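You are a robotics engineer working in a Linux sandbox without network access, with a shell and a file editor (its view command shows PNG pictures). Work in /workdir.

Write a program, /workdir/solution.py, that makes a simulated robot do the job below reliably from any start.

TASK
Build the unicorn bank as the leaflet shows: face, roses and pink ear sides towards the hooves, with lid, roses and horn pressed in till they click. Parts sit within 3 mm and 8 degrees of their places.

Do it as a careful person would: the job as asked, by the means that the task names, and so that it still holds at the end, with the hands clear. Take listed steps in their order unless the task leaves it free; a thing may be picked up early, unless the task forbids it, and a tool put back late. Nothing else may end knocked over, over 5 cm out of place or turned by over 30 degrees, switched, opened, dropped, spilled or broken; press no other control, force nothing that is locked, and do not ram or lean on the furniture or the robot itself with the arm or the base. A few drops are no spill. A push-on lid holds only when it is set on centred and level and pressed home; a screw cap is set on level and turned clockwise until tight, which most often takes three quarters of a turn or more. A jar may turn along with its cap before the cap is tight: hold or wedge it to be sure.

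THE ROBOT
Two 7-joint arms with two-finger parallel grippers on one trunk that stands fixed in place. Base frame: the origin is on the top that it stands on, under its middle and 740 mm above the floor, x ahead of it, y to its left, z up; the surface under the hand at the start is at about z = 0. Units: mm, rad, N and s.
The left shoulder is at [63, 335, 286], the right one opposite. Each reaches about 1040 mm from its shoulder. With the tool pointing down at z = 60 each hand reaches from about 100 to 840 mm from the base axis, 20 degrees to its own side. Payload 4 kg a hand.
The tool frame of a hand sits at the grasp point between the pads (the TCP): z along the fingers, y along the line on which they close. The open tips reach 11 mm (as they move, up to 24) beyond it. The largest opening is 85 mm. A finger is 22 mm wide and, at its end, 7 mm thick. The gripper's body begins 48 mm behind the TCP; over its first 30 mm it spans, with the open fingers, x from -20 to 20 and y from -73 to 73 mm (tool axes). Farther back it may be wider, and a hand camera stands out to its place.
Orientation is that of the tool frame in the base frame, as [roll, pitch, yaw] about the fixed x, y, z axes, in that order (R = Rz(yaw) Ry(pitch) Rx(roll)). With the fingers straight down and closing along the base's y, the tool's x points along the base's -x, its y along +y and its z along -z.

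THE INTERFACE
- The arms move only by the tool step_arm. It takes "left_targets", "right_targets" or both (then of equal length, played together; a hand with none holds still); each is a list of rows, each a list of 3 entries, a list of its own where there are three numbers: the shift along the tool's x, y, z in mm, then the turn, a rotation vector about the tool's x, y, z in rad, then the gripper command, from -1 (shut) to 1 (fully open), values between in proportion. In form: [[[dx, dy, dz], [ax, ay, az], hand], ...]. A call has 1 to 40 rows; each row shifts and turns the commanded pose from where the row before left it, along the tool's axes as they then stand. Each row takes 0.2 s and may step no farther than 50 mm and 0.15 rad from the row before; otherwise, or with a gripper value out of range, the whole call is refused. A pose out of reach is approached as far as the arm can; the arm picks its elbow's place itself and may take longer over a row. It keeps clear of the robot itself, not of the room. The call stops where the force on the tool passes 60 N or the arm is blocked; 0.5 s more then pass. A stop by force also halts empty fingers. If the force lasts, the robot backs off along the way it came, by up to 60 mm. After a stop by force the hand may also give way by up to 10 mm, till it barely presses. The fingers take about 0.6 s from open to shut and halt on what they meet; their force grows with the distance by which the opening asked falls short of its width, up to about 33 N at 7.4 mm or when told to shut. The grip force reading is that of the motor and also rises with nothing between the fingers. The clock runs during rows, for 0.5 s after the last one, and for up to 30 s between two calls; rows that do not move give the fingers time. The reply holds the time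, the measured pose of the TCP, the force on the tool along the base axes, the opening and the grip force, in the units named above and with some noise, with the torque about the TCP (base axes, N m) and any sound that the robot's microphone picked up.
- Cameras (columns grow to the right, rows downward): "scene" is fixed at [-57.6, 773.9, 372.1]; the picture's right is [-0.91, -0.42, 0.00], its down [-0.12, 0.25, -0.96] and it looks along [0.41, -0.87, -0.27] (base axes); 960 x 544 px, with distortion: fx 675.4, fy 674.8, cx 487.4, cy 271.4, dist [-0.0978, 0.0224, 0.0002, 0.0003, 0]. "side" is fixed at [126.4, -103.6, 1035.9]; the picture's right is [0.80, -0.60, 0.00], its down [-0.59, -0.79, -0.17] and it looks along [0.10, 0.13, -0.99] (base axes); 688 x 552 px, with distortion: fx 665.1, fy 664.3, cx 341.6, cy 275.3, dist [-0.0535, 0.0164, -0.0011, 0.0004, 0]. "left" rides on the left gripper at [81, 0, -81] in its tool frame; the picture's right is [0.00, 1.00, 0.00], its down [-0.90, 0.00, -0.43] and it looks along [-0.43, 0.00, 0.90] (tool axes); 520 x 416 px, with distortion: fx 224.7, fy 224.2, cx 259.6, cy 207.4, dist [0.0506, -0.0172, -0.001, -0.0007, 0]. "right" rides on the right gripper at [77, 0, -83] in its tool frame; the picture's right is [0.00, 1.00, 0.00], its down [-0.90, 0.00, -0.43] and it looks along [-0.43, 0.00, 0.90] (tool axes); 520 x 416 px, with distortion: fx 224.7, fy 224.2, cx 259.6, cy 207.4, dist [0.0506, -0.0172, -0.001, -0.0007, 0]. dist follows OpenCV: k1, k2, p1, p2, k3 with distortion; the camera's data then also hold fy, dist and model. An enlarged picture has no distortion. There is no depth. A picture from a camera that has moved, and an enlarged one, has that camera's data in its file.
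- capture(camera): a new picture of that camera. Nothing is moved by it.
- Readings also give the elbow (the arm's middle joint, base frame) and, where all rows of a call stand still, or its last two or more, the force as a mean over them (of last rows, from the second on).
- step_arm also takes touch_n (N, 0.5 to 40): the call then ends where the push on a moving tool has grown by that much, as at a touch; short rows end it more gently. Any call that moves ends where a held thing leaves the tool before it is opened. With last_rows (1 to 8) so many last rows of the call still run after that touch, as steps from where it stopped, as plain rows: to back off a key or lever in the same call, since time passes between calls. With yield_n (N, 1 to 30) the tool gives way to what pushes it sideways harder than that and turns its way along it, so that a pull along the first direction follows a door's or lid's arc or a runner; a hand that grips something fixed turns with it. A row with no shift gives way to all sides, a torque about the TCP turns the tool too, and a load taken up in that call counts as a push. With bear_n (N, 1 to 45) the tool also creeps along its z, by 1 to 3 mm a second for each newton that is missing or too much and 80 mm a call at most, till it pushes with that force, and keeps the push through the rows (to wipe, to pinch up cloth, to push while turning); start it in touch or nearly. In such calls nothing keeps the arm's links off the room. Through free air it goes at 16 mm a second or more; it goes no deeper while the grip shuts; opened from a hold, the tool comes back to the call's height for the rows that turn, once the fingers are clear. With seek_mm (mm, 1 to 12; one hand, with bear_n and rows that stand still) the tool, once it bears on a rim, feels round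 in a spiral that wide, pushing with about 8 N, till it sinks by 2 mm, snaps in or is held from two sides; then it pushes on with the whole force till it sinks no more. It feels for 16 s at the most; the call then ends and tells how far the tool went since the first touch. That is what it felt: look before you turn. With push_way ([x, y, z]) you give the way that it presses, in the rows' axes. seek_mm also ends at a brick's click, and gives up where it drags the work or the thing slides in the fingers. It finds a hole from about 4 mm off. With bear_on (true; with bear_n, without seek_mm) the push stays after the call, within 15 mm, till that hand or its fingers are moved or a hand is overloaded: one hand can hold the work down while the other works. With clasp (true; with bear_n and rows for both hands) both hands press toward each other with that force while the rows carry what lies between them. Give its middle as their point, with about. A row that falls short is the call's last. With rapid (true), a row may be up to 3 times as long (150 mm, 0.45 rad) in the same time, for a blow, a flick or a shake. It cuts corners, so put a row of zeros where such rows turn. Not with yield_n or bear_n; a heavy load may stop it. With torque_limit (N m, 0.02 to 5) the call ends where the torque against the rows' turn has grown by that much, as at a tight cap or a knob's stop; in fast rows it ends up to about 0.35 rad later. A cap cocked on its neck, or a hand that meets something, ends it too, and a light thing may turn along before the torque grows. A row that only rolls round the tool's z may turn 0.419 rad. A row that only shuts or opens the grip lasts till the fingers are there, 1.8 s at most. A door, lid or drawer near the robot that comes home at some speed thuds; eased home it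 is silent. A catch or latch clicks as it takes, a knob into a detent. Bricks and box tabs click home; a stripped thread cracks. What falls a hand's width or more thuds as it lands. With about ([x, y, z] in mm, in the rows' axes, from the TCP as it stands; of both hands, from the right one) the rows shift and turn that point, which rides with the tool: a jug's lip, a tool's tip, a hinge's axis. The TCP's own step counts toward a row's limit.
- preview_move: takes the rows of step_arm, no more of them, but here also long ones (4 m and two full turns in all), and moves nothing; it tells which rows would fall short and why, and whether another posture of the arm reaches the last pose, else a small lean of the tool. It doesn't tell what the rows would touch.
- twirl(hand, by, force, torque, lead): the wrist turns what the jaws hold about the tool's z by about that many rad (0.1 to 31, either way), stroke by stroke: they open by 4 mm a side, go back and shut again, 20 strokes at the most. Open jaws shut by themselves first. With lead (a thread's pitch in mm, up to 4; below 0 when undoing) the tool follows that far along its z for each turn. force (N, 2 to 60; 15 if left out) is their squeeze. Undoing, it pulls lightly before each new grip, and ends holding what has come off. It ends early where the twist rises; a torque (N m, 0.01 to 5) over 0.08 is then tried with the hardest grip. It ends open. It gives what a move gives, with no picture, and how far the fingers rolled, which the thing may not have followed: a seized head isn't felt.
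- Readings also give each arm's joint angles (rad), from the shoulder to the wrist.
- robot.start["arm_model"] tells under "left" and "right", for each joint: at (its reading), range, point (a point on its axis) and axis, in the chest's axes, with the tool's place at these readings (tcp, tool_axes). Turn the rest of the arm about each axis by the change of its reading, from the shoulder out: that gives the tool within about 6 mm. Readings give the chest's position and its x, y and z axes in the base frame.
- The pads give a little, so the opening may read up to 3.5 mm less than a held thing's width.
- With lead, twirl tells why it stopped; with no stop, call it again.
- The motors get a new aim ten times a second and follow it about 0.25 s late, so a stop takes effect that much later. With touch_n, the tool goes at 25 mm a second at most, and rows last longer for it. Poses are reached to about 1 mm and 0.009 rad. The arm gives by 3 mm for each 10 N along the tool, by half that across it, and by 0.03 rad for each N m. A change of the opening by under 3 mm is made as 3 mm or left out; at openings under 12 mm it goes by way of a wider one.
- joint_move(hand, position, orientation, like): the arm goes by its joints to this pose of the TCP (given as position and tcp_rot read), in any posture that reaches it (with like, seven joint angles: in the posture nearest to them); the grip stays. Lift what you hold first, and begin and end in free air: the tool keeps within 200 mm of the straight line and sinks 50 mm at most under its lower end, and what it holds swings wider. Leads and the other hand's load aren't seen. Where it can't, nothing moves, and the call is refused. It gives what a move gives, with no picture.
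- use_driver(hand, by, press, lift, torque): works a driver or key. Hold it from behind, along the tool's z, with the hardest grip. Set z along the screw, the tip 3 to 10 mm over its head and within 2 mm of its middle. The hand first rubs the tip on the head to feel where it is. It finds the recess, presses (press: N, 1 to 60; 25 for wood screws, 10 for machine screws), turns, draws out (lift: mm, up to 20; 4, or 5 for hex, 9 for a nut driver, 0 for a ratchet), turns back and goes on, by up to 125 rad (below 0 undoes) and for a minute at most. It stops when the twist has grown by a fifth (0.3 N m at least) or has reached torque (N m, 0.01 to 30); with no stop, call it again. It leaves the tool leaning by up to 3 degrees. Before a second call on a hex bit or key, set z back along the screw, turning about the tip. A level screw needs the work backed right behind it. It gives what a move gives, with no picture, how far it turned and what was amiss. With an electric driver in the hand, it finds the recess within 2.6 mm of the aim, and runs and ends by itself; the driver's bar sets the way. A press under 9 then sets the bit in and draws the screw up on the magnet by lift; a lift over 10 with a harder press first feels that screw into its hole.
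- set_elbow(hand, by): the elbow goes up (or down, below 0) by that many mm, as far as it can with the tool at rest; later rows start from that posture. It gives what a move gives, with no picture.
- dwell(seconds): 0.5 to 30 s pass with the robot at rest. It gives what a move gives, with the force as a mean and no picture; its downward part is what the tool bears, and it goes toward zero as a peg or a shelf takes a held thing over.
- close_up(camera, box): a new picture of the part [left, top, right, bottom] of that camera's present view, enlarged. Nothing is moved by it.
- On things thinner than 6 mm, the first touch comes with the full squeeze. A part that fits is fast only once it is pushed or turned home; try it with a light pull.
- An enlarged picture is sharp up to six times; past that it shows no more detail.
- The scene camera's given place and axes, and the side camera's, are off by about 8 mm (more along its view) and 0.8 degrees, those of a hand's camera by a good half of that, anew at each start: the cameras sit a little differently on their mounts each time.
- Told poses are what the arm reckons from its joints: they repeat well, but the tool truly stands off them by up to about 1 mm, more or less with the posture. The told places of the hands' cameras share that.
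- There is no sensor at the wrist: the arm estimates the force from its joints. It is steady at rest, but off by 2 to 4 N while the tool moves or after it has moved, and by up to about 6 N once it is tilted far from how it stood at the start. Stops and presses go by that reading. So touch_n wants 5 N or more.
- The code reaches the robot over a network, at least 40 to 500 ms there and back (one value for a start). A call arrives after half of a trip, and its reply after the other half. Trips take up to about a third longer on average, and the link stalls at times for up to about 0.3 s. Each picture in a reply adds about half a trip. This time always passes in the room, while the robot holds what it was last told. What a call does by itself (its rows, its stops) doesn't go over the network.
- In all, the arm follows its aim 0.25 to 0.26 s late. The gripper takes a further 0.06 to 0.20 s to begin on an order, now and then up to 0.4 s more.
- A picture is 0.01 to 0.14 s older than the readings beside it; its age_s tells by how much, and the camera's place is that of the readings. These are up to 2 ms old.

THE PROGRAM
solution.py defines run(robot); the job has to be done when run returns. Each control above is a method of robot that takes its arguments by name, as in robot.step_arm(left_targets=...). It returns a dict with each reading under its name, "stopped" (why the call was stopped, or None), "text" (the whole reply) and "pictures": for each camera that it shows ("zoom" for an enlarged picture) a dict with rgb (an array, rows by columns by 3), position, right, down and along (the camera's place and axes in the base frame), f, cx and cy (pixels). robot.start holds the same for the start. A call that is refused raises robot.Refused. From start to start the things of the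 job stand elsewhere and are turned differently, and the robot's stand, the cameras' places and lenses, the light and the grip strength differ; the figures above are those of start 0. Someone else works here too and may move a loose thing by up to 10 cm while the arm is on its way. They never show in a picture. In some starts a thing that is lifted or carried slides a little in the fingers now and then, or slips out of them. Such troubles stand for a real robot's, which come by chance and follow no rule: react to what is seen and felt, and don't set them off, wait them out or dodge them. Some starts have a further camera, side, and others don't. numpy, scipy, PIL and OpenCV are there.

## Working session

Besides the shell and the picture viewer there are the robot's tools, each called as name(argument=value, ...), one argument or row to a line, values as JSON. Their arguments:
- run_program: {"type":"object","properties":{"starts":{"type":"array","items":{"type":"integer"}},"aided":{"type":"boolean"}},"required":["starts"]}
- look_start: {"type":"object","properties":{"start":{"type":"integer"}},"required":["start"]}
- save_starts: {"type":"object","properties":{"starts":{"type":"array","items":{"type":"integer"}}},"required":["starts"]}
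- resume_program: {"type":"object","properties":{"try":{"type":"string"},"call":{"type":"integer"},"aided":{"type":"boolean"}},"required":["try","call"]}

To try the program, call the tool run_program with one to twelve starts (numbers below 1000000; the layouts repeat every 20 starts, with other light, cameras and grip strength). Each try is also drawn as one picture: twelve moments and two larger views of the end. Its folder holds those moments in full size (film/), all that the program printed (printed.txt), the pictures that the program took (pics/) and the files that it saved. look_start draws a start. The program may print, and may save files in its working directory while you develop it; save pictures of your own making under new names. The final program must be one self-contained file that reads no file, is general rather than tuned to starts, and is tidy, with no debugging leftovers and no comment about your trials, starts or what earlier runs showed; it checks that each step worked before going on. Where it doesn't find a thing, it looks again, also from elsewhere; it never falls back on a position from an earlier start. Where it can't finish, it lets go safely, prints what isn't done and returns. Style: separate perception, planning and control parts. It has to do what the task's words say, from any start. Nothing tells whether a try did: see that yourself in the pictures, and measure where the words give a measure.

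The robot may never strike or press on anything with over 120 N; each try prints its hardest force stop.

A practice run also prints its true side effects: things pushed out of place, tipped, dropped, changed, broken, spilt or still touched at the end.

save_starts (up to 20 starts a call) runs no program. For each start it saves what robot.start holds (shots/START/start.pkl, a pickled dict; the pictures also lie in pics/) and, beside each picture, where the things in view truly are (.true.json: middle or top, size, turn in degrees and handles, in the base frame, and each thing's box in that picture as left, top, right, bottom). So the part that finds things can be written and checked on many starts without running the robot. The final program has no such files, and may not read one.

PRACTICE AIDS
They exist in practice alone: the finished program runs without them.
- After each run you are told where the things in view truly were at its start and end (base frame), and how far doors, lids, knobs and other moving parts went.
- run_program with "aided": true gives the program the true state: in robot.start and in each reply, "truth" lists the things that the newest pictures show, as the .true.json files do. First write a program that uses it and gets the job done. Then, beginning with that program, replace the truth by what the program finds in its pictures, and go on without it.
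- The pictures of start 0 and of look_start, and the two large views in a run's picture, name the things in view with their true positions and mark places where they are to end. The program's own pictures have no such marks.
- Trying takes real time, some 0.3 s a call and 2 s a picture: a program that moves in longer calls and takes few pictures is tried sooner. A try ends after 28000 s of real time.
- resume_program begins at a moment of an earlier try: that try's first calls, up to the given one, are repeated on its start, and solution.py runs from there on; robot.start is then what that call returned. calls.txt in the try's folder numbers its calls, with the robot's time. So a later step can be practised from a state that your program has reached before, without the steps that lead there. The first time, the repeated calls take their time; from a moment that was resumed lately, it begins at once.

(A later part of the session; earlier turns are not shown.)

```bash
cd /workdir; cat src/f_grasps.py src/g_control.py
```

```text
# ======================================================================================
# Planning: viewpoints and grasps
# ======================================================================================

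def tilted_tools(yaws, tilts):
    """Tool orientations, by degrees of yaw and of tilt towards the camera's side."""
    return np.array([turn(Z * yaw * DEG) @ turn(Y * tilt * DEG) @ DOWN
                     for yaw in yaws for tilt in tilts])


def upright_tools(place, yaws=range(0, 360, 15)):
    return np.array([frame(rotation, place) for rotation in tilted_tools(yaws, [0])])


def viewpoints(camera, point, span, solids):
    """Tool poses from which the camera has the point that far off, clear of the fingers.

    With them come the directions from the point to the camera, and costs for blocked sight
    and for low fingers.
    """
    mark = camera.mount[:3, 3] + span * unit(Z - 0.2 * X)
    tools = np.array([frame(rotation, point - rotation @ mark)
                      for rotation in tilted_tools(range(0, 360, 20), range(-45, 46, 15))])
    lines = unit((tools @ camera.mount)[:, :3, 3] - point)
    sight = as_spheres(point + lines[:, None] * np.arange(22, 130, 8)[:, None])
    blocked = np.clip(1 - gaps(sight, solids).min(1) / 12, 0, 1)
    return tools, lines, 4 * blocked + (np.maximum(0, 110 - tools[:, 2, 3]) / 40) ** 2


def crowding(directions, others, least):
    """By how much each direction comes nearer to some others than that angle."""
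    return sum(np.maximum(0, least - angle_between(directions, other)) for other in others)


def peeks(camera, hover, points, blockers):
    """Poses beside and above a hovering tool, with costs for what they hide of some points."""
    shifts = grid(range(-120, 121, 40), range(-120, 121, 40), (0, 50, 100))
    tools, costs = np.array([shifted(hover, shift) for shift in shifts]), norm(shifts) / 100
    for index, tool in enumerate(tools):
        eye = (tool @ camera.mount)[:3, 3]
        local = apply(inverse(tool @ camera.mount), points)
        seen = np.all(np.abs(local[:, :2]) < local[:, 2:] * [0.95, 0.75], axis=1)
        for pose, boxes in blockers:
            seen &= ~hidden(eye, points, tool @ pose, boxes)
        steepness = angle_between(eye - points.mean(0), Z)
        costs[index] += 8 * (1 - seen.mean()) + 6 * max(0, steepness - 50 * DEG)
    return tools, costs


Span = namedtuple("Span", "wide tight loose")
Span.__doc__ = "The openings asked for going round a part, for holding it and for letting it go."
SPANS = {"sleeve": Span(30, 0, 22), "lid": Span(24, 3, 22), "rose": Span(30, 17.4, 26),
         "ear": Span(18, 0, 14), "horn": Span(30, 16.4, 24)}
EDGEWISE = Span(32, 18.5, 26.5)         # for an ear that is taken by its edges

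Grasps = namedtuple("Grasps", "poses costs span")
Grasps.__doc__ = "Tool poses in a part's frame, what each costs, and the openings for them."

# For each kind of part: the height above its seat at which it enters the bank, and the depths
# at which it may be let go, the best first.
ENTRIES = {"sleeve": (86.0, (67,)), "lid": (CUP_HEIGHT + LID_DEPTH - LID_SEAT, (6,)),
           "rose": (PEG_LENGTH, (7, 5.5, 4)), "ear": (EAR_TAB[1], (10, 7, 4)),
           "horn": (PEG_LENGTH, (7, 5.5, 4))}
HOVER = 55.0                            # hands come straight down from so high


def gathered(choices, span):
    """Grasps from pairs of a pose and a cost."""
    choices = list(choices)
    return Grasps(np.reshape([pose for pose, _ in choices], (-1, 4, 4)),
                  np.array([cost for _, cost in choices], float), span)


def pinch(point, pointing, closing, depth, width, offset=0.0):
    """The tool pose at which the pads hold a point, so far from their tips and middles."""
    across = np.cross(closing, pointing)
    return frame(np.column_stack([across, closing, pointing]),
                 point + pointing * (depth - fingertip(width)) - across * offset)


def sleeve_grasps():
    """Pinches on the wall, by preference upright and with a cheek towards the camera."""
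    for angle, side, tilt in grid(np.arange(0, 360, 15) * DEG, (-1, 1), (-20 * DEG, 0, 20 * DEG)):
        closing = side * heading(angle)
        grasp = pinch(47.0 * heading(angle), turn(closing * tilt) @ -Z, closing, 13.0, 4.0)
        camera = apply(grasp, 80 * X) * [1, 1, 0]
        yield grasp, 2 * abs(tilt) + 1.5 * (angle_between(camera, -Y) > 60 * DEG)


def lid_grasps():
    """Pinches on the mane's sides, by preference upright and with the holes in sight."""
    for side, tilt in grid((-1, 1), np.arange(-60, 61, 15) * DEG):
        pointing = turn(X * tilt) @ -Z
        depth = (12.0 - 0.5 * PAD_WIDTH * abs(np.sin(tilt))) / np.cos(tilt)
        grasp = pinch(MANE_FOOT + 15.5 * Z, pointing, side * X, depth, MANE_SIZE[0])
        yield grasp, 1.5 * tilt ** 2 + (grasp[1, 0] > 0) * (0.4 + 4 * max(0, tilt))


def ear_grasps(tilts):
    """Pinches on the faces, by preference deep and from the tip."""
    for side, tilt, depth in grid((-1, 1), np.array(tilts) * DEG, (10, 4)):
        grasp = pinch(19 * Z, turn(Y * -side * tilt) @ -Z, side * Y, depth, EAR_THICKNESS)
        yield grasp, 2 * tilt ** 2 + 0.1 * (10 - depth)


def edge_grasps(slants, sides=(1,)):
    """Pinches on an ear's edges with the pads' corners, slanting in from its tip over one face.

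    Side 1 has the camera at the tab.
    """
    for face, slant, side, height in grid((-1, 1), slants, sides, (12, 16, 20, 24)):
        pointing = turn(X * face * slant * DEG) @ -Z
        grasp = pinch(height * Z, pointing, -side * face * X, 0, 22.0, -side * PAD_WIDTH / 2)
        yield grasp, 0.15 * abs(height - (24 if slant == 90 else 12)) + 0.02 * slant


def peg_grasps(kind, slants, sides=(1,)):
    """Pinches across a turned body, slanting in from its top; side 1 has the camera at the peg.

    The best ones have the body's axis deep between the pads, and low down on the body.
    """
    levels = np.arange(0.0, 32 if kind == "horn" else 15)
    for slant, side, height, reach in grid(slants, sides, levels[1:-1:2], np.arange(-4, 7, 1.5)):
        pointing = turn(Y * -slant * DEG) @ -Z
        grasp = pinch(height * Z + reach * X, pointing, side * Y, 0, 19.0)
        axis = apply(inverse(grasp), levels[:, None] * Z)
        inside = np.minimum(PAD_WIDTH / 2 - np.abs(axis[:, 0]), fingertip(19.0) - axis[:, 2])
        firm = levels[inside > 2.5]
        if len(firm) >= 4:
            yield grasp, 0.1 * max(0, firm[0] - 3) + 0.3 * max(0, 6.5 - inside.max())


def clearing_grasps(name, pose, opening):
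    """Pinches from any side that may get a small part out of a corner."""
    points = apply(pose, surface_points(SHAPES[kind_of(name)]))
    body = apply(pose, (8 if is_turned(name) else 14) * Z)
    for yaw, tilt, offset in grid(range(0, 360, 15), range(-60, 61, 20), (-7, 0, 7)):
        closing = heading(yaw * DEG)
        pointing = turn(closing * tilt * DEG) @ -Z
        local = apply(inverse(pinch(body, pointing, closing, 0, opening, offset)), points)
        between = local[np.abs(local[:, 0]) < PAD_WIDTH / 2 + 2, 1]
        middle = body + closing * (between.min() + between.max()) / 2
        for depth in (6, 3, 0) if np.ptp(between) < opening - 3 else ():
            grasp = inverse(pose) @ pinch(middle, pointing, closing, depth, opening - 5, offset)
            askew = abs(grasp[2, 1]) if is_turned(name) else 8 * abs(grasp[0, 1] * grasp[2, 1])
            yield grasp, 0.1 * abs(offset) + 0.3 * (6 - depth) + askew


def usual_grasps(name):
    """The sets of grasps with which a part may be set in, the best first."""
    kind = kind_of(name)
    choices = {"sleeve": sleeve_grasps(), "lid": lid_grasps(),
               "rose": peg_grasps("rose", (45, 60, 72)), "ear": ear_grasps(range(-60, 61, 15)),
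               "horn": peg_grasps("horn", (40, 50, 60, 70))}[kind]
    yield gathered(choices, SPANS[kind])
    if kind == "ear":
        yield gathered(edge_grasps((30, 40, 50, 60)), EDGEWISE)


def spins(name, step):
    """The turns about its own z that leave a part the same."""
    angles = np.arange(0, 360 if is_turned(name) else 1, step) * DEG
    return np.array([level_frame((0, 0, 0), angle) for angle in angles])


def seatings(room, name, step):
    """The poses at which a part may be let go in the bank, and costs for the shallow ones."""
    (entry, depths), poses = ENTRIES[kind_of(name)], room.seat(name) @ spins(name, step)
    return (np.vstack([raised(poses, entry - depth) for depth in depths]),
            np.repeat(0.3 * (depths[0] - np.array(depths)), len(poses)))


def lift_at_bank(name):
    return HOVER + ENTRIES[kind_of(name)][1][0]


def costing(grasps, costs):
    """The grasps with some costs added, but for those that become impossible."""
    costs = grasps.costs + costs
    return Grasps(grasps.poses[np.isfinite(costs)], costs[np.isfinite(costs)], grasps.span)


def all_round(grasps, name, pose):
    """The grasps from every side of a turned part, beginning with the side that is up."""
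    spun = spins(name, 12)
    if is_turned(name):
        spun = level_frame((0, 0, 0), np.arctan2(-pose[2, 1], -pose[2, 0])) @ spun
    return Grasps((spun @ grasps.poses[:, None]).reshape(-1, 4, 4),
                  grasps.costs.repeat(len(spun)), grasps.span)


def lean_costs(tools):
    """Tools have to point downward, by preference with their fingers at the same height."""
    return np.where(tools[:, 2, 2] < -0.4, 4 * tools[:, 2, 1] ** 2, np.inf)


def for_taking(arm, solids, pose, grasps):
    """Those grasps with which an arm can take a part at that pose."""
    grasps = costing(grasps, lean_costs(pose @ grasps.poses))
    return costing(grasps, site_costs(arm, pose @ grasps.poses, grasps.span.wide, solids, HOVER))


def for_setting(arm, room, solids, name, grasps):
    """Those grasps with which an arm can set a part in."""
    poses, depth_costs = seatings(room, name, 20)
    tools = (poses @ grasps.poses[:, None]).reshape(-1, 4, 4)
    costs = site_costs(arm, tools, grasps.span.loose, solids, lift_at_bank(name))
    return costing(grasps, (costs.reshape(-1, len(poses)) + depth_costs).min(1))


def first_usable(sets):
    return next((grasps for grasps in sets if len(grasps.costs)), None)


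def building_grasps(arm, room, solids, name):
    """The grasps with which an arm can take a part and also set it in, or None."""
    pose = room.poses[name]
    return first_usable(
        for_taking(arm, solids, pose,
                   all_round(for_setting(arm, room, solids, name, grasps), name, pose))
        for grasps in usual_grasps(name))


def shifting_grasps(arm, room, solids, name):
    """The grasps with which an arm can take a part to lay it down afresh, or None."""
    pose, kind = room.poses[name], kind_of(name)
    if is_turned(name):
        across = gathered(peg_grasps(kind, range(60, 136, 15), (1, -1)), SPANS[kind])
        across = costing(across, hand_costs(RESTS[kind][0] @ across.poses, 26, [TABLE], HOVER)
                         + (across.poses[:, 2, 0] > 0))
        sets, openings = [all_round(across, name, pose)], (27, 34)
    elif kind == "ear":
        sets, openings = [gathered(ear_grasps(range(-105, 106, 15)), SPANS[kind]),
                          gathered(edge_grasps(range(30, 91, 15), (1, -1)), EDGEWISE)], (34, 60)
    else:
        sets, openings = usual_grasps(name), ()
    sets = itertools.chain(sets, (
        gathered(clearing_grasps(name, pose, wide), Span(wide, wide - 9.5, wide))
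        for wide in openings))
    return first_usable(for_taking(arm, solids, pose, grasps) for grasps in sets)


# The ways in which each kind of part may be let go a little above the table, the best first.
# A rose or the horn that lies has its x pointing down.  An ear that is let go at a lean, on an
# edge or on its tab, falls on its back.
ON_ITS_BACK = frame(turn(X * -90 * DEG), (0, -14, 2.5))
RESTS = {
    "sleeve": [frame(place=Z * (SLEEVE_HEIGHT + 0.5))],
    "lid": [frame(place=Z * (LID_DEPTH + 0.5))],
    "rose": [frame(turn(Y * 86 * DEG), (-3, 0, 10.7)), frame(turn(Y * np.pi), 17 * Z),
             frame(place=Z * (PEG_LENGTH + 0.5))],
    "horn": [frame(turn(Y * 102 * DEG), (-22, 0, 13.9))],
    "ear": [ON_ITS_BACK, frame(turn(X * 90 * DEG), (0, 14, 2.5)),
            *(frame(turn(Y * roll * DEG), 11 * Z) @ ON_ITS_BACK for roll in (-60, 60)),
            frame(turn(X * -20 * DEG), (0, -15, EAR_TAB[1] + 0.5))],
}


def free_places(room, name):
    """The best places on bare table for a part, as level poses, and their costs."""
    places = grid(range(170, 451, 35), range(-455, 561, 35), (0,))
    radius = EXTENTS[kind_of(name)][1]
    spare = gaps(as_spheres(places + 8 * Z, radius), room.things([name]), 45)
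    costs = np.where(spare > 5, (45 - spare) / 12 + norm(places - room.poses[name][:3, 3]) / 150,
                     np.inf)
    best, yaws = costs.argsort()[:30], np.arange(0, 360, 30) * DEG
    return (np.array([level_frame(place, yaw) for place in places[best] for yaw in yaws]),
            costs[best].repeat(len(yaws)))


def retaking_costs(arm, solids, places, rest, sets):
    """What it costs to take a part that rests so at each place, with the best of some grasps."""
    grasps = first_usable(
        costing(grasps, lean_costs(rest @ grasps.poses)
                + hand_costs(rest @ grasps.poses, grasps.span.wide, [TABLE], HOVER))
        for grasps in sets)
    if grasps is None:
        return np.inf
    tools = places @ rest @ grasps.poses[grasps.costs.argmin()]
    return grasps.costs.min() + site_costs(arm, tools, grasps.span.wide, solids, HOVER)


def resting_tools(arm, room, solids, name, grip, opening):
    """Tool poses at which to lay a held part down so that it is easily built in, and costs."""
    sets = [for_setting(arm, room, solids, name, grasps) for grasps in usual_grasps(name)]
    places, place_costs = free_places(room, name)
    tools, costs, pointing = [], [], inverse(grip)[:3, 2]
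    spin = level_frame((0, 0, 0), -np.arctan2(pointing[1], pointing[0]) * is_turned(name))
    for rank, rest in enumerate(RESTS[kind_of(name)]):
        tool = rest @ spin @ inverse(grip)
        drop = max(0, 1 - apply(tool, finger_points(opening)[:, :3])[:, 2].min())
        tools.append(places @ raised(tool, drop))
        if name in EAR_SLOTS and abs(rest[2, 1]) < 0.9:
            rest = ON_ITS_BACK
        costs.append(place_costs + 2 * rank + 0.3 * drop + lean_costs(tool[None])
                     + np.minimum(retaking_costs(arm, solids, places, rest, sets), 15))
    return np.vstack(tools), np.concatenate(costs)


def pressing_tools(room, name):
    """Upright poses at which shut fingertips are just above the spot where a part is pressed."""
    spot = {"lid": (0, -8, 0), "rose": (0, 0, 16), "horn": (0, 0, 59.5)}[kind_of(name)]
    tools = upright_tools(apply(room.poses[name], spot) + Z * (fingertip(0) + 4))
    return tools @ frame(place=Y * PAD_THICKNESS / 2 * (name == "horn"))


def next_peck(tool, name, misses):
    """The level shift at which to try a seat next, when the part has missed it at these.

    A part is least sure to be where it seems in the plane of the pads, and a round one
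    tends to sit a little deep between them.
    """
    closing = unit(tool[:3, 1] * [1, 1, 0])
    steps = grid(np.arange(-7, 7.1, 0.5), np.arange(-4, 4.1, 0.5))
    shifts = steps @ [np.cross(closing, Z), closing]
    likeliest, doubt, play = ((1, 0), (4, 2), 1.3) if is_turned(name) else ((0, 0), (4, 1.6), 1.0)

    def enters(shift):
        return 1 / (1 + (norm(shifts - shift) / play) ** 6)

    belief = (1 + norm((steps - likeliest) / doubt) ** 2) ** -3
    for miss in misses:
        belief *= 1 - 0.95 * enters(miss * [1, 1, 0])
    return max(shifts, key=lambda shift: enters(shift) @ belief)


# ======================================================================================
# Control
# ======================================================================================

SHORTFALL = 4.3                         # an opening so much too small presses with about 15 N


class Rig:
    """The robot: its newest readings and its two hands."""

    def __init__(self, robot):
        self.robot = robot
        self.readings = dict(robot.start)
        self.hands = [Hand(self, side) for side in ("left", "right")]
        self.clicks = 0                 # how many snaps the microphone has picked up

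    def call(self, control, **arguments):
        try:
            reply = getattr(self.robot, control)(**arguments)
        except self.robot.Refused as refusal:
            raise Refusal(f"{control} was refused: {refusal}") from refusal
        self.readings.update(reply)
        self.clicks += any(sound in str(reply.get("heard")) for sound in ("snap", "click"))
        return reply


class Hand:
    """One arm with its gripper and its camera."""

    def __init__(self, rig, side):
        self.rig, self.side = rig, side
        start = rig.readings
        chest = frame(np.transpose(start["chest axes"]), start["chest position"])
        self.arm = Arm(start["arm_model"][side], chest)
        self.camera = Camera(start["pictures"][side], self.pose)
        self.aim = self.pose            # the commanded pose, from which rows count
        self.asked = self.opening       # the commanded opening
        self.hover = None               # the height from which the hand has come down
        self.held = None                # the name of the part in the fingers
        self.grip = None                # that part's pose in the tool's frame
        self.span = None                # the openings with which it is handled

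    def reading(self, name):
        return np.array(self.rig.readings[f"{self.side}_{name}"], float)

    @property
    def pose(self):
        return frame(Rotation.from_euler("xyz", self.reading("tcp_rot")).as_matrix(),
                     self.reading("position"))

    @property
    def opening(self):
        return float(self.reading("grip_width"))

    @property
    def force(self):
        return self.reading("wrist_force")

    @property
    def posture(self):
        return self.reading("joint angles")

    @property
    def other(self):
        return next(hand for hand in self.rig.hands if hand is not self)

    def play(self, steps, **options):
        """Run rows of (shift, turn) at the commanded opening."""
        command = float(np.clip(2 * self.asked / MAX_OPENING - 1, -1, 1))
        rows = [[list(map(float, shift)), list(map(float, spin)), command] for shift, spin in steps]
        return self.rig.call("step_arm", **{f"{self.side}_targets": rows}, **options)

    def move(self, goal, pace=30.0, **options):
        """Go straight to a pose by so many mm a row; tells whether nothing stopped the hand."""
        way = difference(self.aim, goal)
        count = int(min(40, max(norm(way[:3]) / pace, norm(way[3:]) / 0.1) + 1))
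        spin = self.aim[:3, :3].T @ way[3:] / count
        steps = [((self.aim[:3, :3] @ turn(spin * row)).T @ way[:3] / count, spin)
                 for row in range(count)]
        reply = self.play(steps, **options)
        self.aim = self.pose if reply["stopped"] else goal
        if "out of reach" in reply["text"]:
            self.swing_to(self.posture, self.pose)
            raise OutOfReach(f"the {self.side} arm came to the end of its reach")
        return not reply["stopped"]

    def shift(self, way, pace=30.0, **options):
        return self.move(shifted(self.aim, way), pace, **options)

    def rest(self, rows=3, **options):
        return self.play([((0, 0, 0), (0, 0, 0))] * rows, **options)

    def set_opening(self, opening):
        if opening != self.asked:
            self.asked = opening
            self.rest(1)

    def squeeze(self, first):
        """Shut on a part only a little further than its width, trying an opening first."""
        for opening in np.arange(first, 0, -SHORTFALL):
            self.set_opening(opening)
            if self.grips():
                break
        width = self.opening
        if abs(width - SHORTFALL - self.asked) > 0.7:
            self.set_opening(width + 3)
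            self.set_opening(max(0, width - SHORTFALL))

    def grips(self):
        return self.opening > self.asked + 1

    def swing_to(self, posture, pose=None):
        """Move by the joints; a move that is refused is tried in halves."""
        pose = self.arm.place(posture)[0] if pose is None else pose
        try:
            reply = self.rig.call(
                "joint_move", hand=self.side, position=pose[:3, 3].tolist(), like=posture.tolist(),
                orientation=Rotation.from_matrix(pose[:3, :3]).as_euler("xyz").tolist())
        except Refusal:
            if stride(self.posture, posture) < 0.3:
                raise
            self.swing_to((self.posture + posture) / 2)
            return self.swing_to(posture, pose)
        self.aim = self.pose if reply["stopped"] else pose
        if reply["stopped"]:
            raise Trouble(f"the {self.side} arm stopped on its way: {reply['stopped']}")

    def follow(self, route, goal):
        """Go through a chain of postures, the last of which is at the goal."""
        for posture in route[:-1]:
            self.swing_to(posture)
        self.swing_to(route[-1], goal)

    def picture(self, box, of=None):
        """An enlarged picture; what the hand holds blocks it, unless it is a picture of that."""
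        reply = self.rig.call("close_up", camera=self.side, box=box)
        blockers = [(hand.pose @ pose, boxes) for hand in self.rig.hands
                    for pose, boxes in hand.blockers(of)]
        return View(reply["pictures"]["zoom"], self.camera, self.pose, blockers)

    def load(self):
        """The solids of the held part, in the tool's frame."""
        return [] if self.held is None else placed(self.grip, SHAPES[kind_of(self.held)])

    def blockers(self, of=None):
        return [(np.eye(4), finger_boxes(self.opening))] + \
            [boxes_of(solid) for solid in self.load() if of != self.held]

    def look_at(self, point, radius, of=None):
        """A picture of a ball round that point."""
        axes = (self.pose @ self.camera.mount)[:3, :3]
        return self.picture(self.camera.box(self.pose, circle(radius, count=8) @ axes.T + point), of)

    def obstacles(self, room, without=()):
        return room.solids((self.held, *without)) + arm_solids(self.other.arm, self.other.posture)

    def router(self, room):
        load = [] if self.held is None else surface_points(self.load())
        return Router(self.arm, self.obstacles(room), self.opening, load)

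    def travel(self, room, tools, costs=0.0, lift=0.0, opening=None, among=()):
        """Go to the height above the best of some tool poses, and return that pose.

        The fingers may come down among the named things.
        """
        router, self.hover = self.router(room), None
        for _ in range(3):
            start = self.posture
            for tool, route in routes_to(router, start, tools, costs, opening or self.opening,
                                         lift, self.obstacles(room, among)):
                try:
                    self.follow(route, raised(tool, lift))
                    self.hover = self.aim[2, 3]
                    return tool
                except Refusal:
                    if stride(start, self.posture) > 0.05:
                        break
            else:
                break
        raise OutOfReach(f"no clear way for the {self.side} hand")

    def line_up(self, goal, height, within=0.5):
        """Come down to a height above a pose, and take out what the joints leave off."""
        goal, offset = raised(goal, height), np.zeros(6)
        for _ in range(2):
            if not (self.move(raised(nudged(goal, offset), 8), 10, touch_n=12)
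                    and self.shift(-8 * Z, 2.7, touch_n=8)):
                raise Trouble(f"the {self.side} hand met something on its way down")
            error = difference(self.pose, goal)
            if norm(error[:2]) < within and norm(error[3:]) < within / 50:
                break
            offset += error * 0.9

    def leave(self):
        """Go straight back up to where the hand came down from, slowly at first."""
        for most, pace in ((12, 3), (100, 15), (100, 15)):
            if self.hover is not None and self.hover - self.aim[2, 3] > 3:
                self.shift(min(most, self.hover - self.aim[2, 3]) * Z, pace)
        self.hover = None
```

```bash
cd /workdir; sed -n 1,300p src/h_job.py
```

```text
# ======================================================================================
# The job: keeping track of the things
# ======================================================================================

SMALL_PARTS = ["pink", "blue", "yellow", *EAR_SLOTS, "horn"]
PARTS = ["sleeve", "lid", *SMALL_PARTS]

# Where the hands survey the table from: (side, x, y, yaw in degrees).  Three stations
# cover it; the others look behind things.
STATIONS = [("right", 310, -250, 0), ("left", 310, 80, 0), ("left", 310, 300, 0),
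            ("right", 360, -60, 60), ("right", 380, -380, -40), ("left", 360, 200, -70),
            ("left", 240, -20, 180), ("right", 240, -250, 180), ("left", 330, 480, 30)]
STATION_HEIGHT, PARKING = 380, {"left": (250, 560, 400), "right": (300, -440, 400)}


class Scout:
    """Takes the hand cameras to the things, and keeps the room up to date."""

    def __init__(self, rig, room):
        self.rig, self.room = rig, room
        self.parked = set()
        self.fallen = set()             # the ears that may have left their stands
        self.misled = []                # (name, place) where a thing was sought in vain

    def park(self, hand):
        if hand not in self.parked:
            hand.travel(self.room, upright_tools(PARKING[hand.side], range(0, 360, 30)))
            self.parked.add(hand)

    def engage(self, hand):
        """Make room for this hand."""
        self.park(hand.other)
        self.parked.discard(hand)

    def loose(self):
        held = [hand.held for hand in self.rig.hands]
        return [name for name in PARTS if name not in self.room.built + held]

    def past_things(self, view, name):
        """The view with all but the boards and the named part taken to block it."""
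        unseen = [name, "board", "rack", *(hand.held for hand in self.rig.hands)]
        margin = 3 if view.camera.calibrated else 8
        return view.past(map(boxes_of, self.room.things(unseen)), margin)

    def letdowns(self, name, place):
        """How often a thing was sought in vain at about that place."""
        return sum(norm((place - spot)[:2]) < 20 for other, spot in self.misled if other == name)

    # ---- the whole table ----

    def survey(self, wanted):
        """Look over the table until the cup, the boards and the wanted parts are found."""
        views = []
        for name in self.fallen & set(wanted):
            self.room.poses.pop(name, None)
        for count, (side, x, y, yaw) in enumerate(STATIONS, 1):
            hand = self.rig.hands[side == "right"]
            turned = np.arange(-30, 31, 10)
            try:
                self.engage(hand)
                hand.travel(self.room, upright_tools((x, y, STATION_HEIGHT), yaw + turned),
                            np.abs(turned) / 30)
            except OutOfReach:
                continue
            width, height = hand.camera.size
            views += [hand.picture([int(left * width), 0, int((left + 0.6) * width),
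                                    int(0.6 * height)]) for left in (0, 0.4)]
            for name in self.fallen & set(wanted) - set(self.room.poses):
                self.seek_ear(hand, name, views[-2:], 0.75 if count <= 3 else 0.55)
            missing = {"cup", "rack", "leaflet", *wanted} - (self.read(views) if count >= 3 else set())
            if not missing:
                return
        self.fallen -= missing
        raise Trouble(f"not found on the table: {', '.join(sorted(missing))}")

    def seek_ear(self, hand, name, views, least):
        """Enlarge the white patches in some views of this hand until one is a fallen ear."""
        tried = []
        for blob in [blob for view in views for blob in ear_blobs(self.past_things(view, name))]:
            if len(tried) < 8 and all(norm(blob.place - place) > 15 for place in tried):
                tried.append(blob.place)
                fit = find_fallen_ear(self.past_things(hand.look_at(blob.place, 45), name))
                if fit.support > least + 0.1 * self.letdowns(name, middle_of(name, fit.pose)):
                    self.accept(name, fit, least)
                    return

    def read(self, views):
        """Take into the room what some views of the table show, and return the names."""
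        room, loose = self.room, self.loose()
        found = {**find_boards(views), "leaflet": find_leaflet(views)}
        found = {name: pose for name, pose in found.items() if pose is not None}
        model = sleeved_outline if "sleeve" in room.built else foot_outline
        cup = best_fit(find_cup(view, model) for view in views)
        if cup.support > 0.4:
            room.move_bank("cup", raised(cup.pose, -cup.pose[2, 3]))
            found["cup"] = room.poses["cup"]
        fits = {}
        if "sleeve" in loose:
            fits["sleeve"] = best_fit(find_sleeve(view, found.get("cup")) for view in views)
        if "lid" in loose:
            fits["lid"] = best_fit(find_lid(view, frame(place=20 * Z)) for view in views)
        found.update({name: fit.pose for name, fit in fits.items() if fit.support > 0.4})
        if "rack" in found:
            found.update({name: found["rack"] @ frame(place=place)
                          for name, place in EAR_STANDS.items()
                          if name in loose and name not in self.fallen})
        found.update({name: room.poses[name] for name in self.fallen & set(room.poses)})
        for name in set(loose) - set(found):
            room.poses.pop(name, None)
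        room.poses.update(found)
        for name in ("horn", *ROSE_HOLES):
            pose = self.spot(views, name) if name in loose else None
            if pose is not None:
                room.poses[name] = found[name] = pose
        return set(found)

    def spot(self, views, name):
        """A rough pose for a rose or the horn where most views have a patch of it, or None."""
        sights = [(view, blob) for view in views
                  for blob in peg_blobs(self.past_things(view, name), name, 0)]
        if not sights:
            return None
        places = np.array([blob.place for _, blob in sights])
        votes = (norm(places[:, None] - places) < 25).sum(1)
        doubts = [norm(view.eye - blob.place) / 1000 + 10 * self.letdowns(name, blob.place)
                  for view, blob in sights]
        view, blob = sights[np.argmax(votes - doubts)]
        axis = long_axis(view, blob)[1] if name == "horn" else Z
        return axis_frame(blob.place - EXTENTS[kind_of(name)][0] * axis, axis)

    # ---- one thing at a time ----

    def look(self, hand, name, span, rate, margin=0):
        """A picture of a thing from the side that rate(tools, directions) finds cheapest."""
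        point = middle_of(name, self.room.poses[name])
        others = self.room.built if name in self.room.built else [name]
        tools, lines, costs = viewpoints(hand.camera, point, span, self.room.solids(others))
        hand.travel(self.room, tools, costs + rate(tools, lines))
        return hand.look_at(point, EXTENTS[kind_of(name)][1] + margin)

    def accept(self, name, fit, least):
        if fit.support < least:
            self.misled.append((name, middle_of(name, self.room.poses[name])))
            raise Lost(f"the {title(name)} is not where it was seen")
        if name in self.room.built:
            self.room.move_bank(name, fit.pose)
        else:
            self.room.poses[name] = fit.pose

    def calibrate(self, hand):
        """Find how a hand's camera sits on its mount, by looking at the lid from all round."""
        if hand.camera.calibrated:
            return
        sightings = []

        def rate(tools, lines):
            used = [view.tool for view, _ in sightings]
            return (8 * np.maximum(0, angle_between(lines, Z) - 35 * DEG)
                    + 3 * crowding(tools[:, :3, 2], [tool[:3, 2] for tool in used], 45 * DEG)
                    + 2 * crowding(tools[:, :3, 1], [tool[:3, 1] for tool in used], 60 * DEG))

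        for span in (210, 165, 210, 165, 190):
            view = self.look(hand, "lid", span, rate, 8)
            fit = find_lid(view, self.room.poses["lid"])
            self.accept("lid", fit, 0.5)
            sightings.append((view, fit.pose))
        lid = calibrate(hand.camera, sightings, LID_SEAT if "lid" in self.room.built else None)
        if lid is None:
            raise Trouble("the pictures of the lid do not agree")
        self.accept("lid", Fit(lid, 1), 0)

    def locate(self, hand, name):
        """Measure a loose part's pose from close by."""
        if name not in self.room.poses:
            raise Lost(f"the {title(name)} has not been seen")
        if name == "sleeve":
            self.locate_sleeve(hand)
        elif name == "lid":
            view = self.look(hand, name, 180, lambda _, lines: 3 * angle_between(lines, Z), 10)
            self.accept(name, find_lid(view, self.room.poses[name]), 0.5)
        else:
            self.look_again(hand, name, self.glance(hand, name))

    def locate_sleeve(self, hand):
        """Go round the sleeve until it is clear where its face is."""
        views, lead = [], None

        def rate(_, lines):
            pose, level = self.room.poses["sleeve"], lines * [1, 1, 0]
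            earlier = [(view.eye - pose[:3, 3]) * [1, 1, 0] for view in views]
            side = 3 * angle_between(level, -pose[:3, 1]) + 3 * crowding(level, earlier, 30 * DEG) \
                if lead is not None else 3 * crowding(level, earlier, 110 * DEG)
            return side + 6 * np.abs(angle_between(lines, Z) - 42 * DEG)

        for _ in range(6):
            views.append(self.look(hand, "sleeve", 240, rate, 15))
            guess = self.room.poses["sleeve"]
            fit = best_fit(fit_outline(rim_outline, shifted(guess, shift), views[-1:],
                                       (5, 3, 2, 1, 0.6)) for shift in [np.zeros(3), *circle(5, count=5)])
            self.accept("sleeve", fit, 0.45)
            fit = fit_outline(sleeve_outline, fit.pose, views)
            if len(views) > 1 and distance(fit.pose, guess) > 3:
                raise Trouble("the sleeve has moved")
            self.room.poses["sleeve"], lead = find_face(views, fit.pose)
            if lead and lead > CLEAR_LEAD:
                return
        raise Trouble("the sleeve's face does not show")

    def glance(self, hand, name):
        """Find a small part in one picture from close by, and return that view."""
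        guess = self.room.poses[name]
        if name in EAR_SLOTS:
            front = ear_front(guess)
            view = self.look(hand, name, 190, lambda _, lines: 5 * angle_between(lines, front), 14)
            fit = find_standing_ear(view, guess) if is_upright(guess) else best_fit([])
            if fit.support < 0.5:
                self.fallen.add(name)
                fit = find_fallen_ear(self.past_things(view, name))
            self.accept(name, fit, 0.5)
            return view
        view = self.look(hand, name, 190, lambda _, lines: 3 * angle_between(lines, Z), 20)
        floor = LID_SEAT * (guess[2, 3] > LID_SEAT - 20)
        patches = peg_blobs(self.past_things(view, name), name, floor)
        self.accept(name, best_fit(fit_peg_part(view, name, blob) for blob in patches), 0.35)
        return view

    def look_again(self, hand, name, first):
        """Refine a small part's pose with a second picture, from another side."""
        pose = self.room.poses[name]
        before = first.eye - pose[:3, 3]

        def rate(_, lines):
            oblique = np.abs(lines @ pose[:3, 2]) if is_turned(name) else -lines @ ear_front(pose)
            return 2 * oblique + 6 * crowding(lines, [before], 50 * DEG)

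        views = [first, self.look(hand, name, 170, rate, 4)]
        model, middle = model_of(name, not is_upright(pose)), frame(place=14 * Z)
        leans = (0, -12, 12) if name in self.fallen else (0,)
        guesses = [shifted(pose @ middle @ frame(turn(X * lean * DEG)) @ inverse(middle),
                           unit(before) * depth)
                   for lean, depth in grid(leans, (0, -2, 2, -4, 4, -7, 7))]
        self.accept(name, best_fit(fit_outline(model, guess, views) for guess in guesses), 0.4)

    def confirm(self, hand, name):
        """From just above a part, see that it is still there."""
        pose = self.room.poses[name]
        view = hand.look_at(middle_of(name, pose), EXTENTS[kind_of(name)][1])
        fit = fit_outline(model_of(name, not is_upright(pose)), pose, [view], (2, 1.2, 0.8, 0.6),
                          SLIDING)
        if fit.support < 0.3 or distance(fit.pose, pose) > 3:
            raise Trouble(f"the {title(name)} has moved")
        if name not in EAR_SLOTS:       # an ear may show only its edge from here
            self.room.poses[name] = fit.pose

    def measure_grip(self, hand):
        """See how the held part sits in the fingers."""
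        name = hand.held
        if not hand.grips():
            raise Lost(f"the {title(name)} has left the fingers")
        if hand.span == SPANS["ear"]:   # the pads hide it, and they hold it straight
            return
        kind = kind_of(name)
        view = hand.look_at(middle_of(name, hand.pose @ hand.grip), EXTENTS[kind][1] + 4, name)
        fit = fit_held(view, name, view.tool @ hand.grip, hand.opening)
        if fit.support < 0.47:
            raise BadGrip(f"the {title(name)} does not show in the fingers")
        hand.grip = inverse(view.tool) @ fit.pose

    # ---- the bank ----

    def track_bank(self, view, hooves_show=True):
        """Fit the bank as it stands so far."""
        room = self.room
        if "lid" in room.built:
            name, model, freedom = "lid", lid_model(room.filled()), LEVEL
        else:
            name, freedom = "cup", STANDING if hooves_show else UNTURNED
            model = sleeved_outline if "sleeve" in room.built else cup_outline
        guess = room.poses[name]
        fit = fit_outline(model, guess, [view], (3, 2, 1, 0.6, 0.6), freedom)
        if fit.support < 0.7:
            fit = best_fit([fit] + [
                fit_outline(model, shifted(guess, shift), [view], (4, 3, 2, 1, 0.6, 0.6), freedom)
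                for shift in circle(5, count=6)])
        self.accept(name, fit, 0.45)

    def peek(self, hand):
        """Track the bank from a hand that hovers above it, looking past what it holds."""
        room, hover = self.room, hand.aim
        name = "lid" if "lid" in room.built else "cup"
        marks = np.vstack([circle(49, count=16), circle(25, count=8)] if name == "lid" else
                          [circle(47, CUP_HEIGHT * Z, 16), *[HOOVES * 1.1 + 9 * Z] * 4])
        tools, costs = peeks(hand.camera, hover, apply(room.poses[name], marks), hand.blockers())
        costs += hand.router(room).aside_costs(hand.posture, tools)
        if np.isfinite(costs.min()) and not hand.move(tools[costs.argmin()]):
            raise Trouble(f"the {hand.side} hand was stopped above the bank")
        view = hand.look_at(middle_of(name, room.poses[name]), EXTENTS[name][1])
        hand.move(hover)
        self.track_bank(view, hooves_show=False)
```

```bash
cd /workdir; sed -n 300,600p src/h_job.py
```

```text
    def view_bank(self, hand, side=0):
        """Track the bank from above the hooves, to one side if asked, and return the view."""
        name = "lid" if "lid" in self.room.built else "cup"
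        front = self.room.poses["cup"][:3, :3] @ unit([0.5 * side, -0.65, 1])
        return self.look(hand, name, 200 if name == "lid" else 260,
                         lambda _, lines: 6 * angle_between(lines, front), 8)


def title(name):
    return f"{name} rose" if name in ROSE_HOLES else name


# ======================================================================================
# The job: building
# ======================================================================================

ATTEMPTS, START_LINE = 10, 345.0
CLICKING = ["lid", *ROSE_HOLES, "horn"]
GAP, PECKS = 2.5, 16                    # a seat is tried from so high, and so many times at most
PRESSES = (18, 8)                       # the steps (N) by which a push grows until a part clicks


class Builder:
    """Fetches each part, sets it in, checks it and presses it home."""

    def __init__(self, robot):
        self.rig, self.room = Rig(robot), Room()
        self.scout = Scout(self.rig, self.room)
        self.clicked = set()
        self.done = set()

    def build(self):
        for hand in self.rig.hands:     # out from under whatever stands ahead
            hand.shift(min(0, START_LINE - hand.pose[0, 3]) * X)
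        self.scout.survey(["sleeve", "lid"])
        for name in ("sleeve", "lid"):
            if not self.persist(name):
                return
        for hand in self.rig.hands:
            with contextlib.suppress(Trouble):
                self.prepare(hand)
        self.scout.survey([])
        for _ in range(2):
            for name in SMALL_PARTS:
                if name not in self.done and not self.persist(name):
                    self.empty_hands()
            with contextlib.suppress(Trouble):
                self.check(self.nearer_hand("cup"), self.room.filled())
            if self.done == set(PARTS):
                break

    def prepare(self, hand):
        self.scout.engage(hand)
        self.scout.calibrate(hand)

    def nearer_hand(self, name):
        pose = self.room.poses.get(name, np.eye(4))
        return self.rig.hands[int(pose[1, 3] < -30)]

    def holder(self):
        return next((hand for hand in self.rig.hands if hand.held), None)

    def persist(self, name):
        """Work on one part until it is done, recovering from what goes wrong."""
        trouble, switched = None, False
        for _ in range(ATTEMPTS):
            try:
                self.recover(name, trouble)
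                nearer = self.nearer_hand(name)
                self.advance(self.holder() or (nearer.other if switched else nearer), name)
                self.done.add(name)
                return True
            except Trouble as error:
                print(f"{title(name)}: {error}")
                trouble = error
                switched ^= isinstance(trouble, OutOfReach) and not self.holder()
                self.withdraw()
        return False

    def recover(self, name, trouble):
        """Look afresh for what is lost, or lay down what can't be set in as it is held."""
        if isinstance(trouble, Lost):
            self.scout.survey([name] if name in self.scout.loose() else [])
            if self.holder():
                self.scout.engage(self.holder())
        elif isinstance(trouble, (BadGrip, OutOfReach)) and self.holder():
            self.lay_down(self.holder())

    def advance(self, hand, name):
        """Do what is still to be done for one part."""
        self.prepare(hand)
        if name not in self.room.built:
            if hand.held is None:
                self.fetch(hand, name)
            self.set_in(hand, name)
        self.check(hand, [name])
        if name in CLICKING and name not in self.clicked:
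            self.press(hand, name)

    def withdraw(self):
        """Take the hands up from the work, and note what they have lost."""
        for hand in self.rig.hands:
            if hand.held and not hand.grips():
                self.room.poses.pop(hand.held, None)
                self.scout.fallen |= {hand.held} & set(EAR_SLOTS)
                hand.held = None
            with contextlib.suppress(Trouble):
                hand.leave()

    def empty_hands(self):
        if self.holder():
            self.scout.engage(self.holder())
            self.lay_down(self.holder())

    # ---- taking ----

    def fetch(self, hand, name):
        """Take a part so that it can be set in; it may have to be laid afresh first."""
        room = self.room
        for _ in range(4):
            if name in room.poses and name in SMALL_PARTS:
                for other in set(self.scout.loose()) & set(room.poses) - {name}:
                    if distance(room.poses[other], room.poses[name]) < 85 and is_turned(other):
                        with contextlib.suppress(Trouble):
                            self.scout.glance(hand, other)
            self.scout.locate(hand, name)
            solids = hand.obstacles(room, [name])
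            grasps = building_grasps(hand.arm, room, solids, name)
            if grasps is not None:
                return self.pick(hand, name, grasps)
            grasps = shifting_grasps(hand.arm, room, solids, name)
            if grasps is None:
                break
            self.pick(hand, name, grasps)
            self.lay_down(hand)
        raise OutOfReach(f"the {hand.side} hand has no grasp for it")

    def pick(self, hand, name, grasps):
        room, span = self.room, grasps.span
        hand.set_opening(span.wide)
        tool = hand.travel(room, room.poses[name] @ grasps.poses, grasps.costs, HOVER, among=[name])
        grasp = inverse(room.poses[name]) @ tool
        self.scout.confirm(hand, name)
        tool = room.poses[name] @ grasp
        hand.line_up(tool, 10, 0.7)
        by_edges = name in EAR_SLOTS and span != SPANS["ear"]       # then down to what it lies on
        if (not hand.shift(-(14 if by_edges else 10) * Z, 1.3 if by_edges else 2, touch_n=6)
                and hand.pose[2, 3] > tool[2, 3] + 1.5):
            raise Trouble("the fingers met something beside it")
        if is_turned(name) or by_edges:
            hand.squeeze(span.tight)
        else:
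            hand.set_opening(span.tight)
        hand.rest(2)
        if not hand.grips() or hand.opening > span.wide - 2:
            width = hand.opening
            hand.set_opening(span.wide)
            raise Trouble(f"the fingers shut to {width:.1f} mm")
        hand.held, hand.grip, hand.span = name, inverse(hand.pose) @ room.poses[name], span
        self.clicked.discard(name)
        hand.leave()

    # ---- putting ----

    def let_go(self, hand):
        self.room.poses[hand.held] = hand.pose @ hand.grip
        hand.set_opening(hand.span.loose)
        hand.held = None
        hand.rest(2)
        hand.leave()

    def lay_down(self, hand):
        """Lay the held part on bare table, the way it is best taken."""
        tools, costs = resting_tools(hand.arm, self.room, hand.obstacles(self.room), hand.held,
                                     hand.grip, hand.span.loose)
        tool = hand.travel(self.room, tools, costs, HOVER, hand.span.loose)
        if hand.move(raised(tool, 20), 10, touch_n=8):
            hand.move(tool, 1.5, touch_n=5)
        if not hand.grips():
            raise Lost("it has left the fingers")
        self.let_go(hand)

    def set_in(self, hand, name):
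        """Lower the held part into the bank, and let it go once it is in."""
        room = self.room
        self.scout.measure_grip(hand)
        for _ in range(3):
            planned, (poses, costs) = hand.grip, seatings(room, name, 10)
            tool = hand.travel(room, poses @ inverse(planned), costs, lift_at_bank(name),
                               hand.span.loose)
            proud = (tool @ planned)[2, 3] - room.seat(name)[2, 3]
            self.scout.peek(hand)
            self.scout.measure_grip(hand)
            slide = difference(planned, hand.grip)
            if norm(slide[:3]) < 1.5 and norm(slide[3:]) < 4 * DEG:
                break
        seat = raised(room.seat(name), proud)
        if is_turned(name):
            seat = spun_like(seat, hand.pose @ hand.grip)
        tool, depth = seat @ inverse(hand.grip), ENTRIES[kind_of(name)][0] - proud
        if name in EAR_SLOTS:
            tool = self.sound(hand, tool, depth)
        clicks = self.rig.clicks
        self.insert(hand, tool, depth)
        self.let_go(hand)
        room.poses[name] = room.seat(name)
        room.built.append(name)
        if self.rig.clicks > clicks:
            self.clicked.add(name)

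    def sound(self, hand, tool, depth):
        """Correct a tool pose for how far the held ear sticks out, by touching the bare lid."""
        hand.line_up(shifted(tool, 5 * self.room.poses["lid"][:3, 1]), depth + 14, 1.0)
        if hand.shift(-20 * Z, 1.2, touch_n=5):
            raise BadGrip("it does not reach the lid")
        rise = hand.pose[2, 3] - tool[2, 3] - depth
        hand.shift(5 * Z, 3)
        return raised(tool, rise)

    def insert(self, hand, tool, depth):
        """Feel for the way down to a tool pose at which the held part is that deep in."""
        name, misses = hand.held, []
        shift = next_peck(tool, name, misses)
        hand.line_up(shifted(tool, shift), depth + GAP)
        above = shifted(hand.aim, -shift)
        while not self.peck(hand, tool, depth):
            misses.append(difference(tool, hand.pose)[:3])
            if len(misses) == (PECKS // 2 if name in EAR_SLOTS else PECKS):
                raise BadGrip("it does not go in")
            above[2, 3] = max(above[2, 3], hand.pose[2, 3] + GAP - 0.5)
            hand.shift((above[2, 3] - hand.aim[2, 3]) * Z, 3)
            hand.move(shifted(above, next_peck(tool, name, misses)), 3)

    def peck(self, hand, tool, depth):
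        """Lower the held part from just above its seat; tells whether it went in."""
        height, opening = hand.pose[2, 3] - tool[2, 3], hand.opening
        goal = raised(hand.aim, -height)
        entered = hand.shift((max(0, depth - 4.5) - height) * Z, 0.8, touch_n=5)
        if entered or hand.opening > opening + 0.3:     # a soft part spreads as its fit takes
            hand.move(goal, 3, touch_n=8)
        if not hand.grips():
            raise Lost("it has left the fingers")
        return depth - (hand.pose[2, 3] - tool[2, 3]) > max(2.5, depth / 4)

    def check(self, hand, names):
        """See that some parts sit where they belong; those that don't count as loose again."""
        room, doubtful = self.room, list(names)
        self.scout.engage(hand)
        hand.set_opening(MAX_OPENING)
        for side in (0, -1, 1):
            view = self.scout.view_bank(hand, side)
            if "lid" not in names:
                self.scout.track_bank(view)
            for name in list(doubtful):
                pose = seen_in_seat(view, name, room.seat(name))
                if pose is not None:
                    room.poses[name] = levelled(pose)
                    doubtful.remove(name)
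            if not doubtful:
                return
        room.built = [name for name in room.built if name not in doubtful]
        self.done -= set(doubtful)
        raise Trouble(f"not in its place: {', '.join(map(title, doubtful))}")

    def press(self, hand, name):
        """Press on a part with shut fingertips until it clicks."""
        hand.set_opening(0)
        tool = hand.travel(self.room, pressing_tools(self.room, name), 0, 40)
        clicks = self.rig.clicks
        hand.line_up(tool, 8, 1.0)
        goal = raised(hand.aim, -28)
        for force in PRESSES:
            if self.rig.clicks == clicks:
                hand.move(goal, 1.3, touch_n=force)
        hand.leave()
        if self.rig.clicks == clicks:
            raise Trouble("it did not click")
        self.clicked.add(name)

    def finish(self):
        """Lay down what is still held, take the hands clear and tell what is left to do."""
        self.withdraw()
        with contextlib.suppress(Trouble):
            self.empty_hands()
        for hand in self.rig.hands:
            with contextlib.suppress(Trouble):
                self.scout.park(hand)
        left = [title(name) for name in PARTS if name not in self.done]
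        print(f"Not done: {', '.join(left)}." if left else "The unicorn bank is built.")


def run(robot):
    builder = Builder(robot)
    try:
        builder.build()
    except Trouble as trouble:
        print(trouble)
    builder.finish()
```

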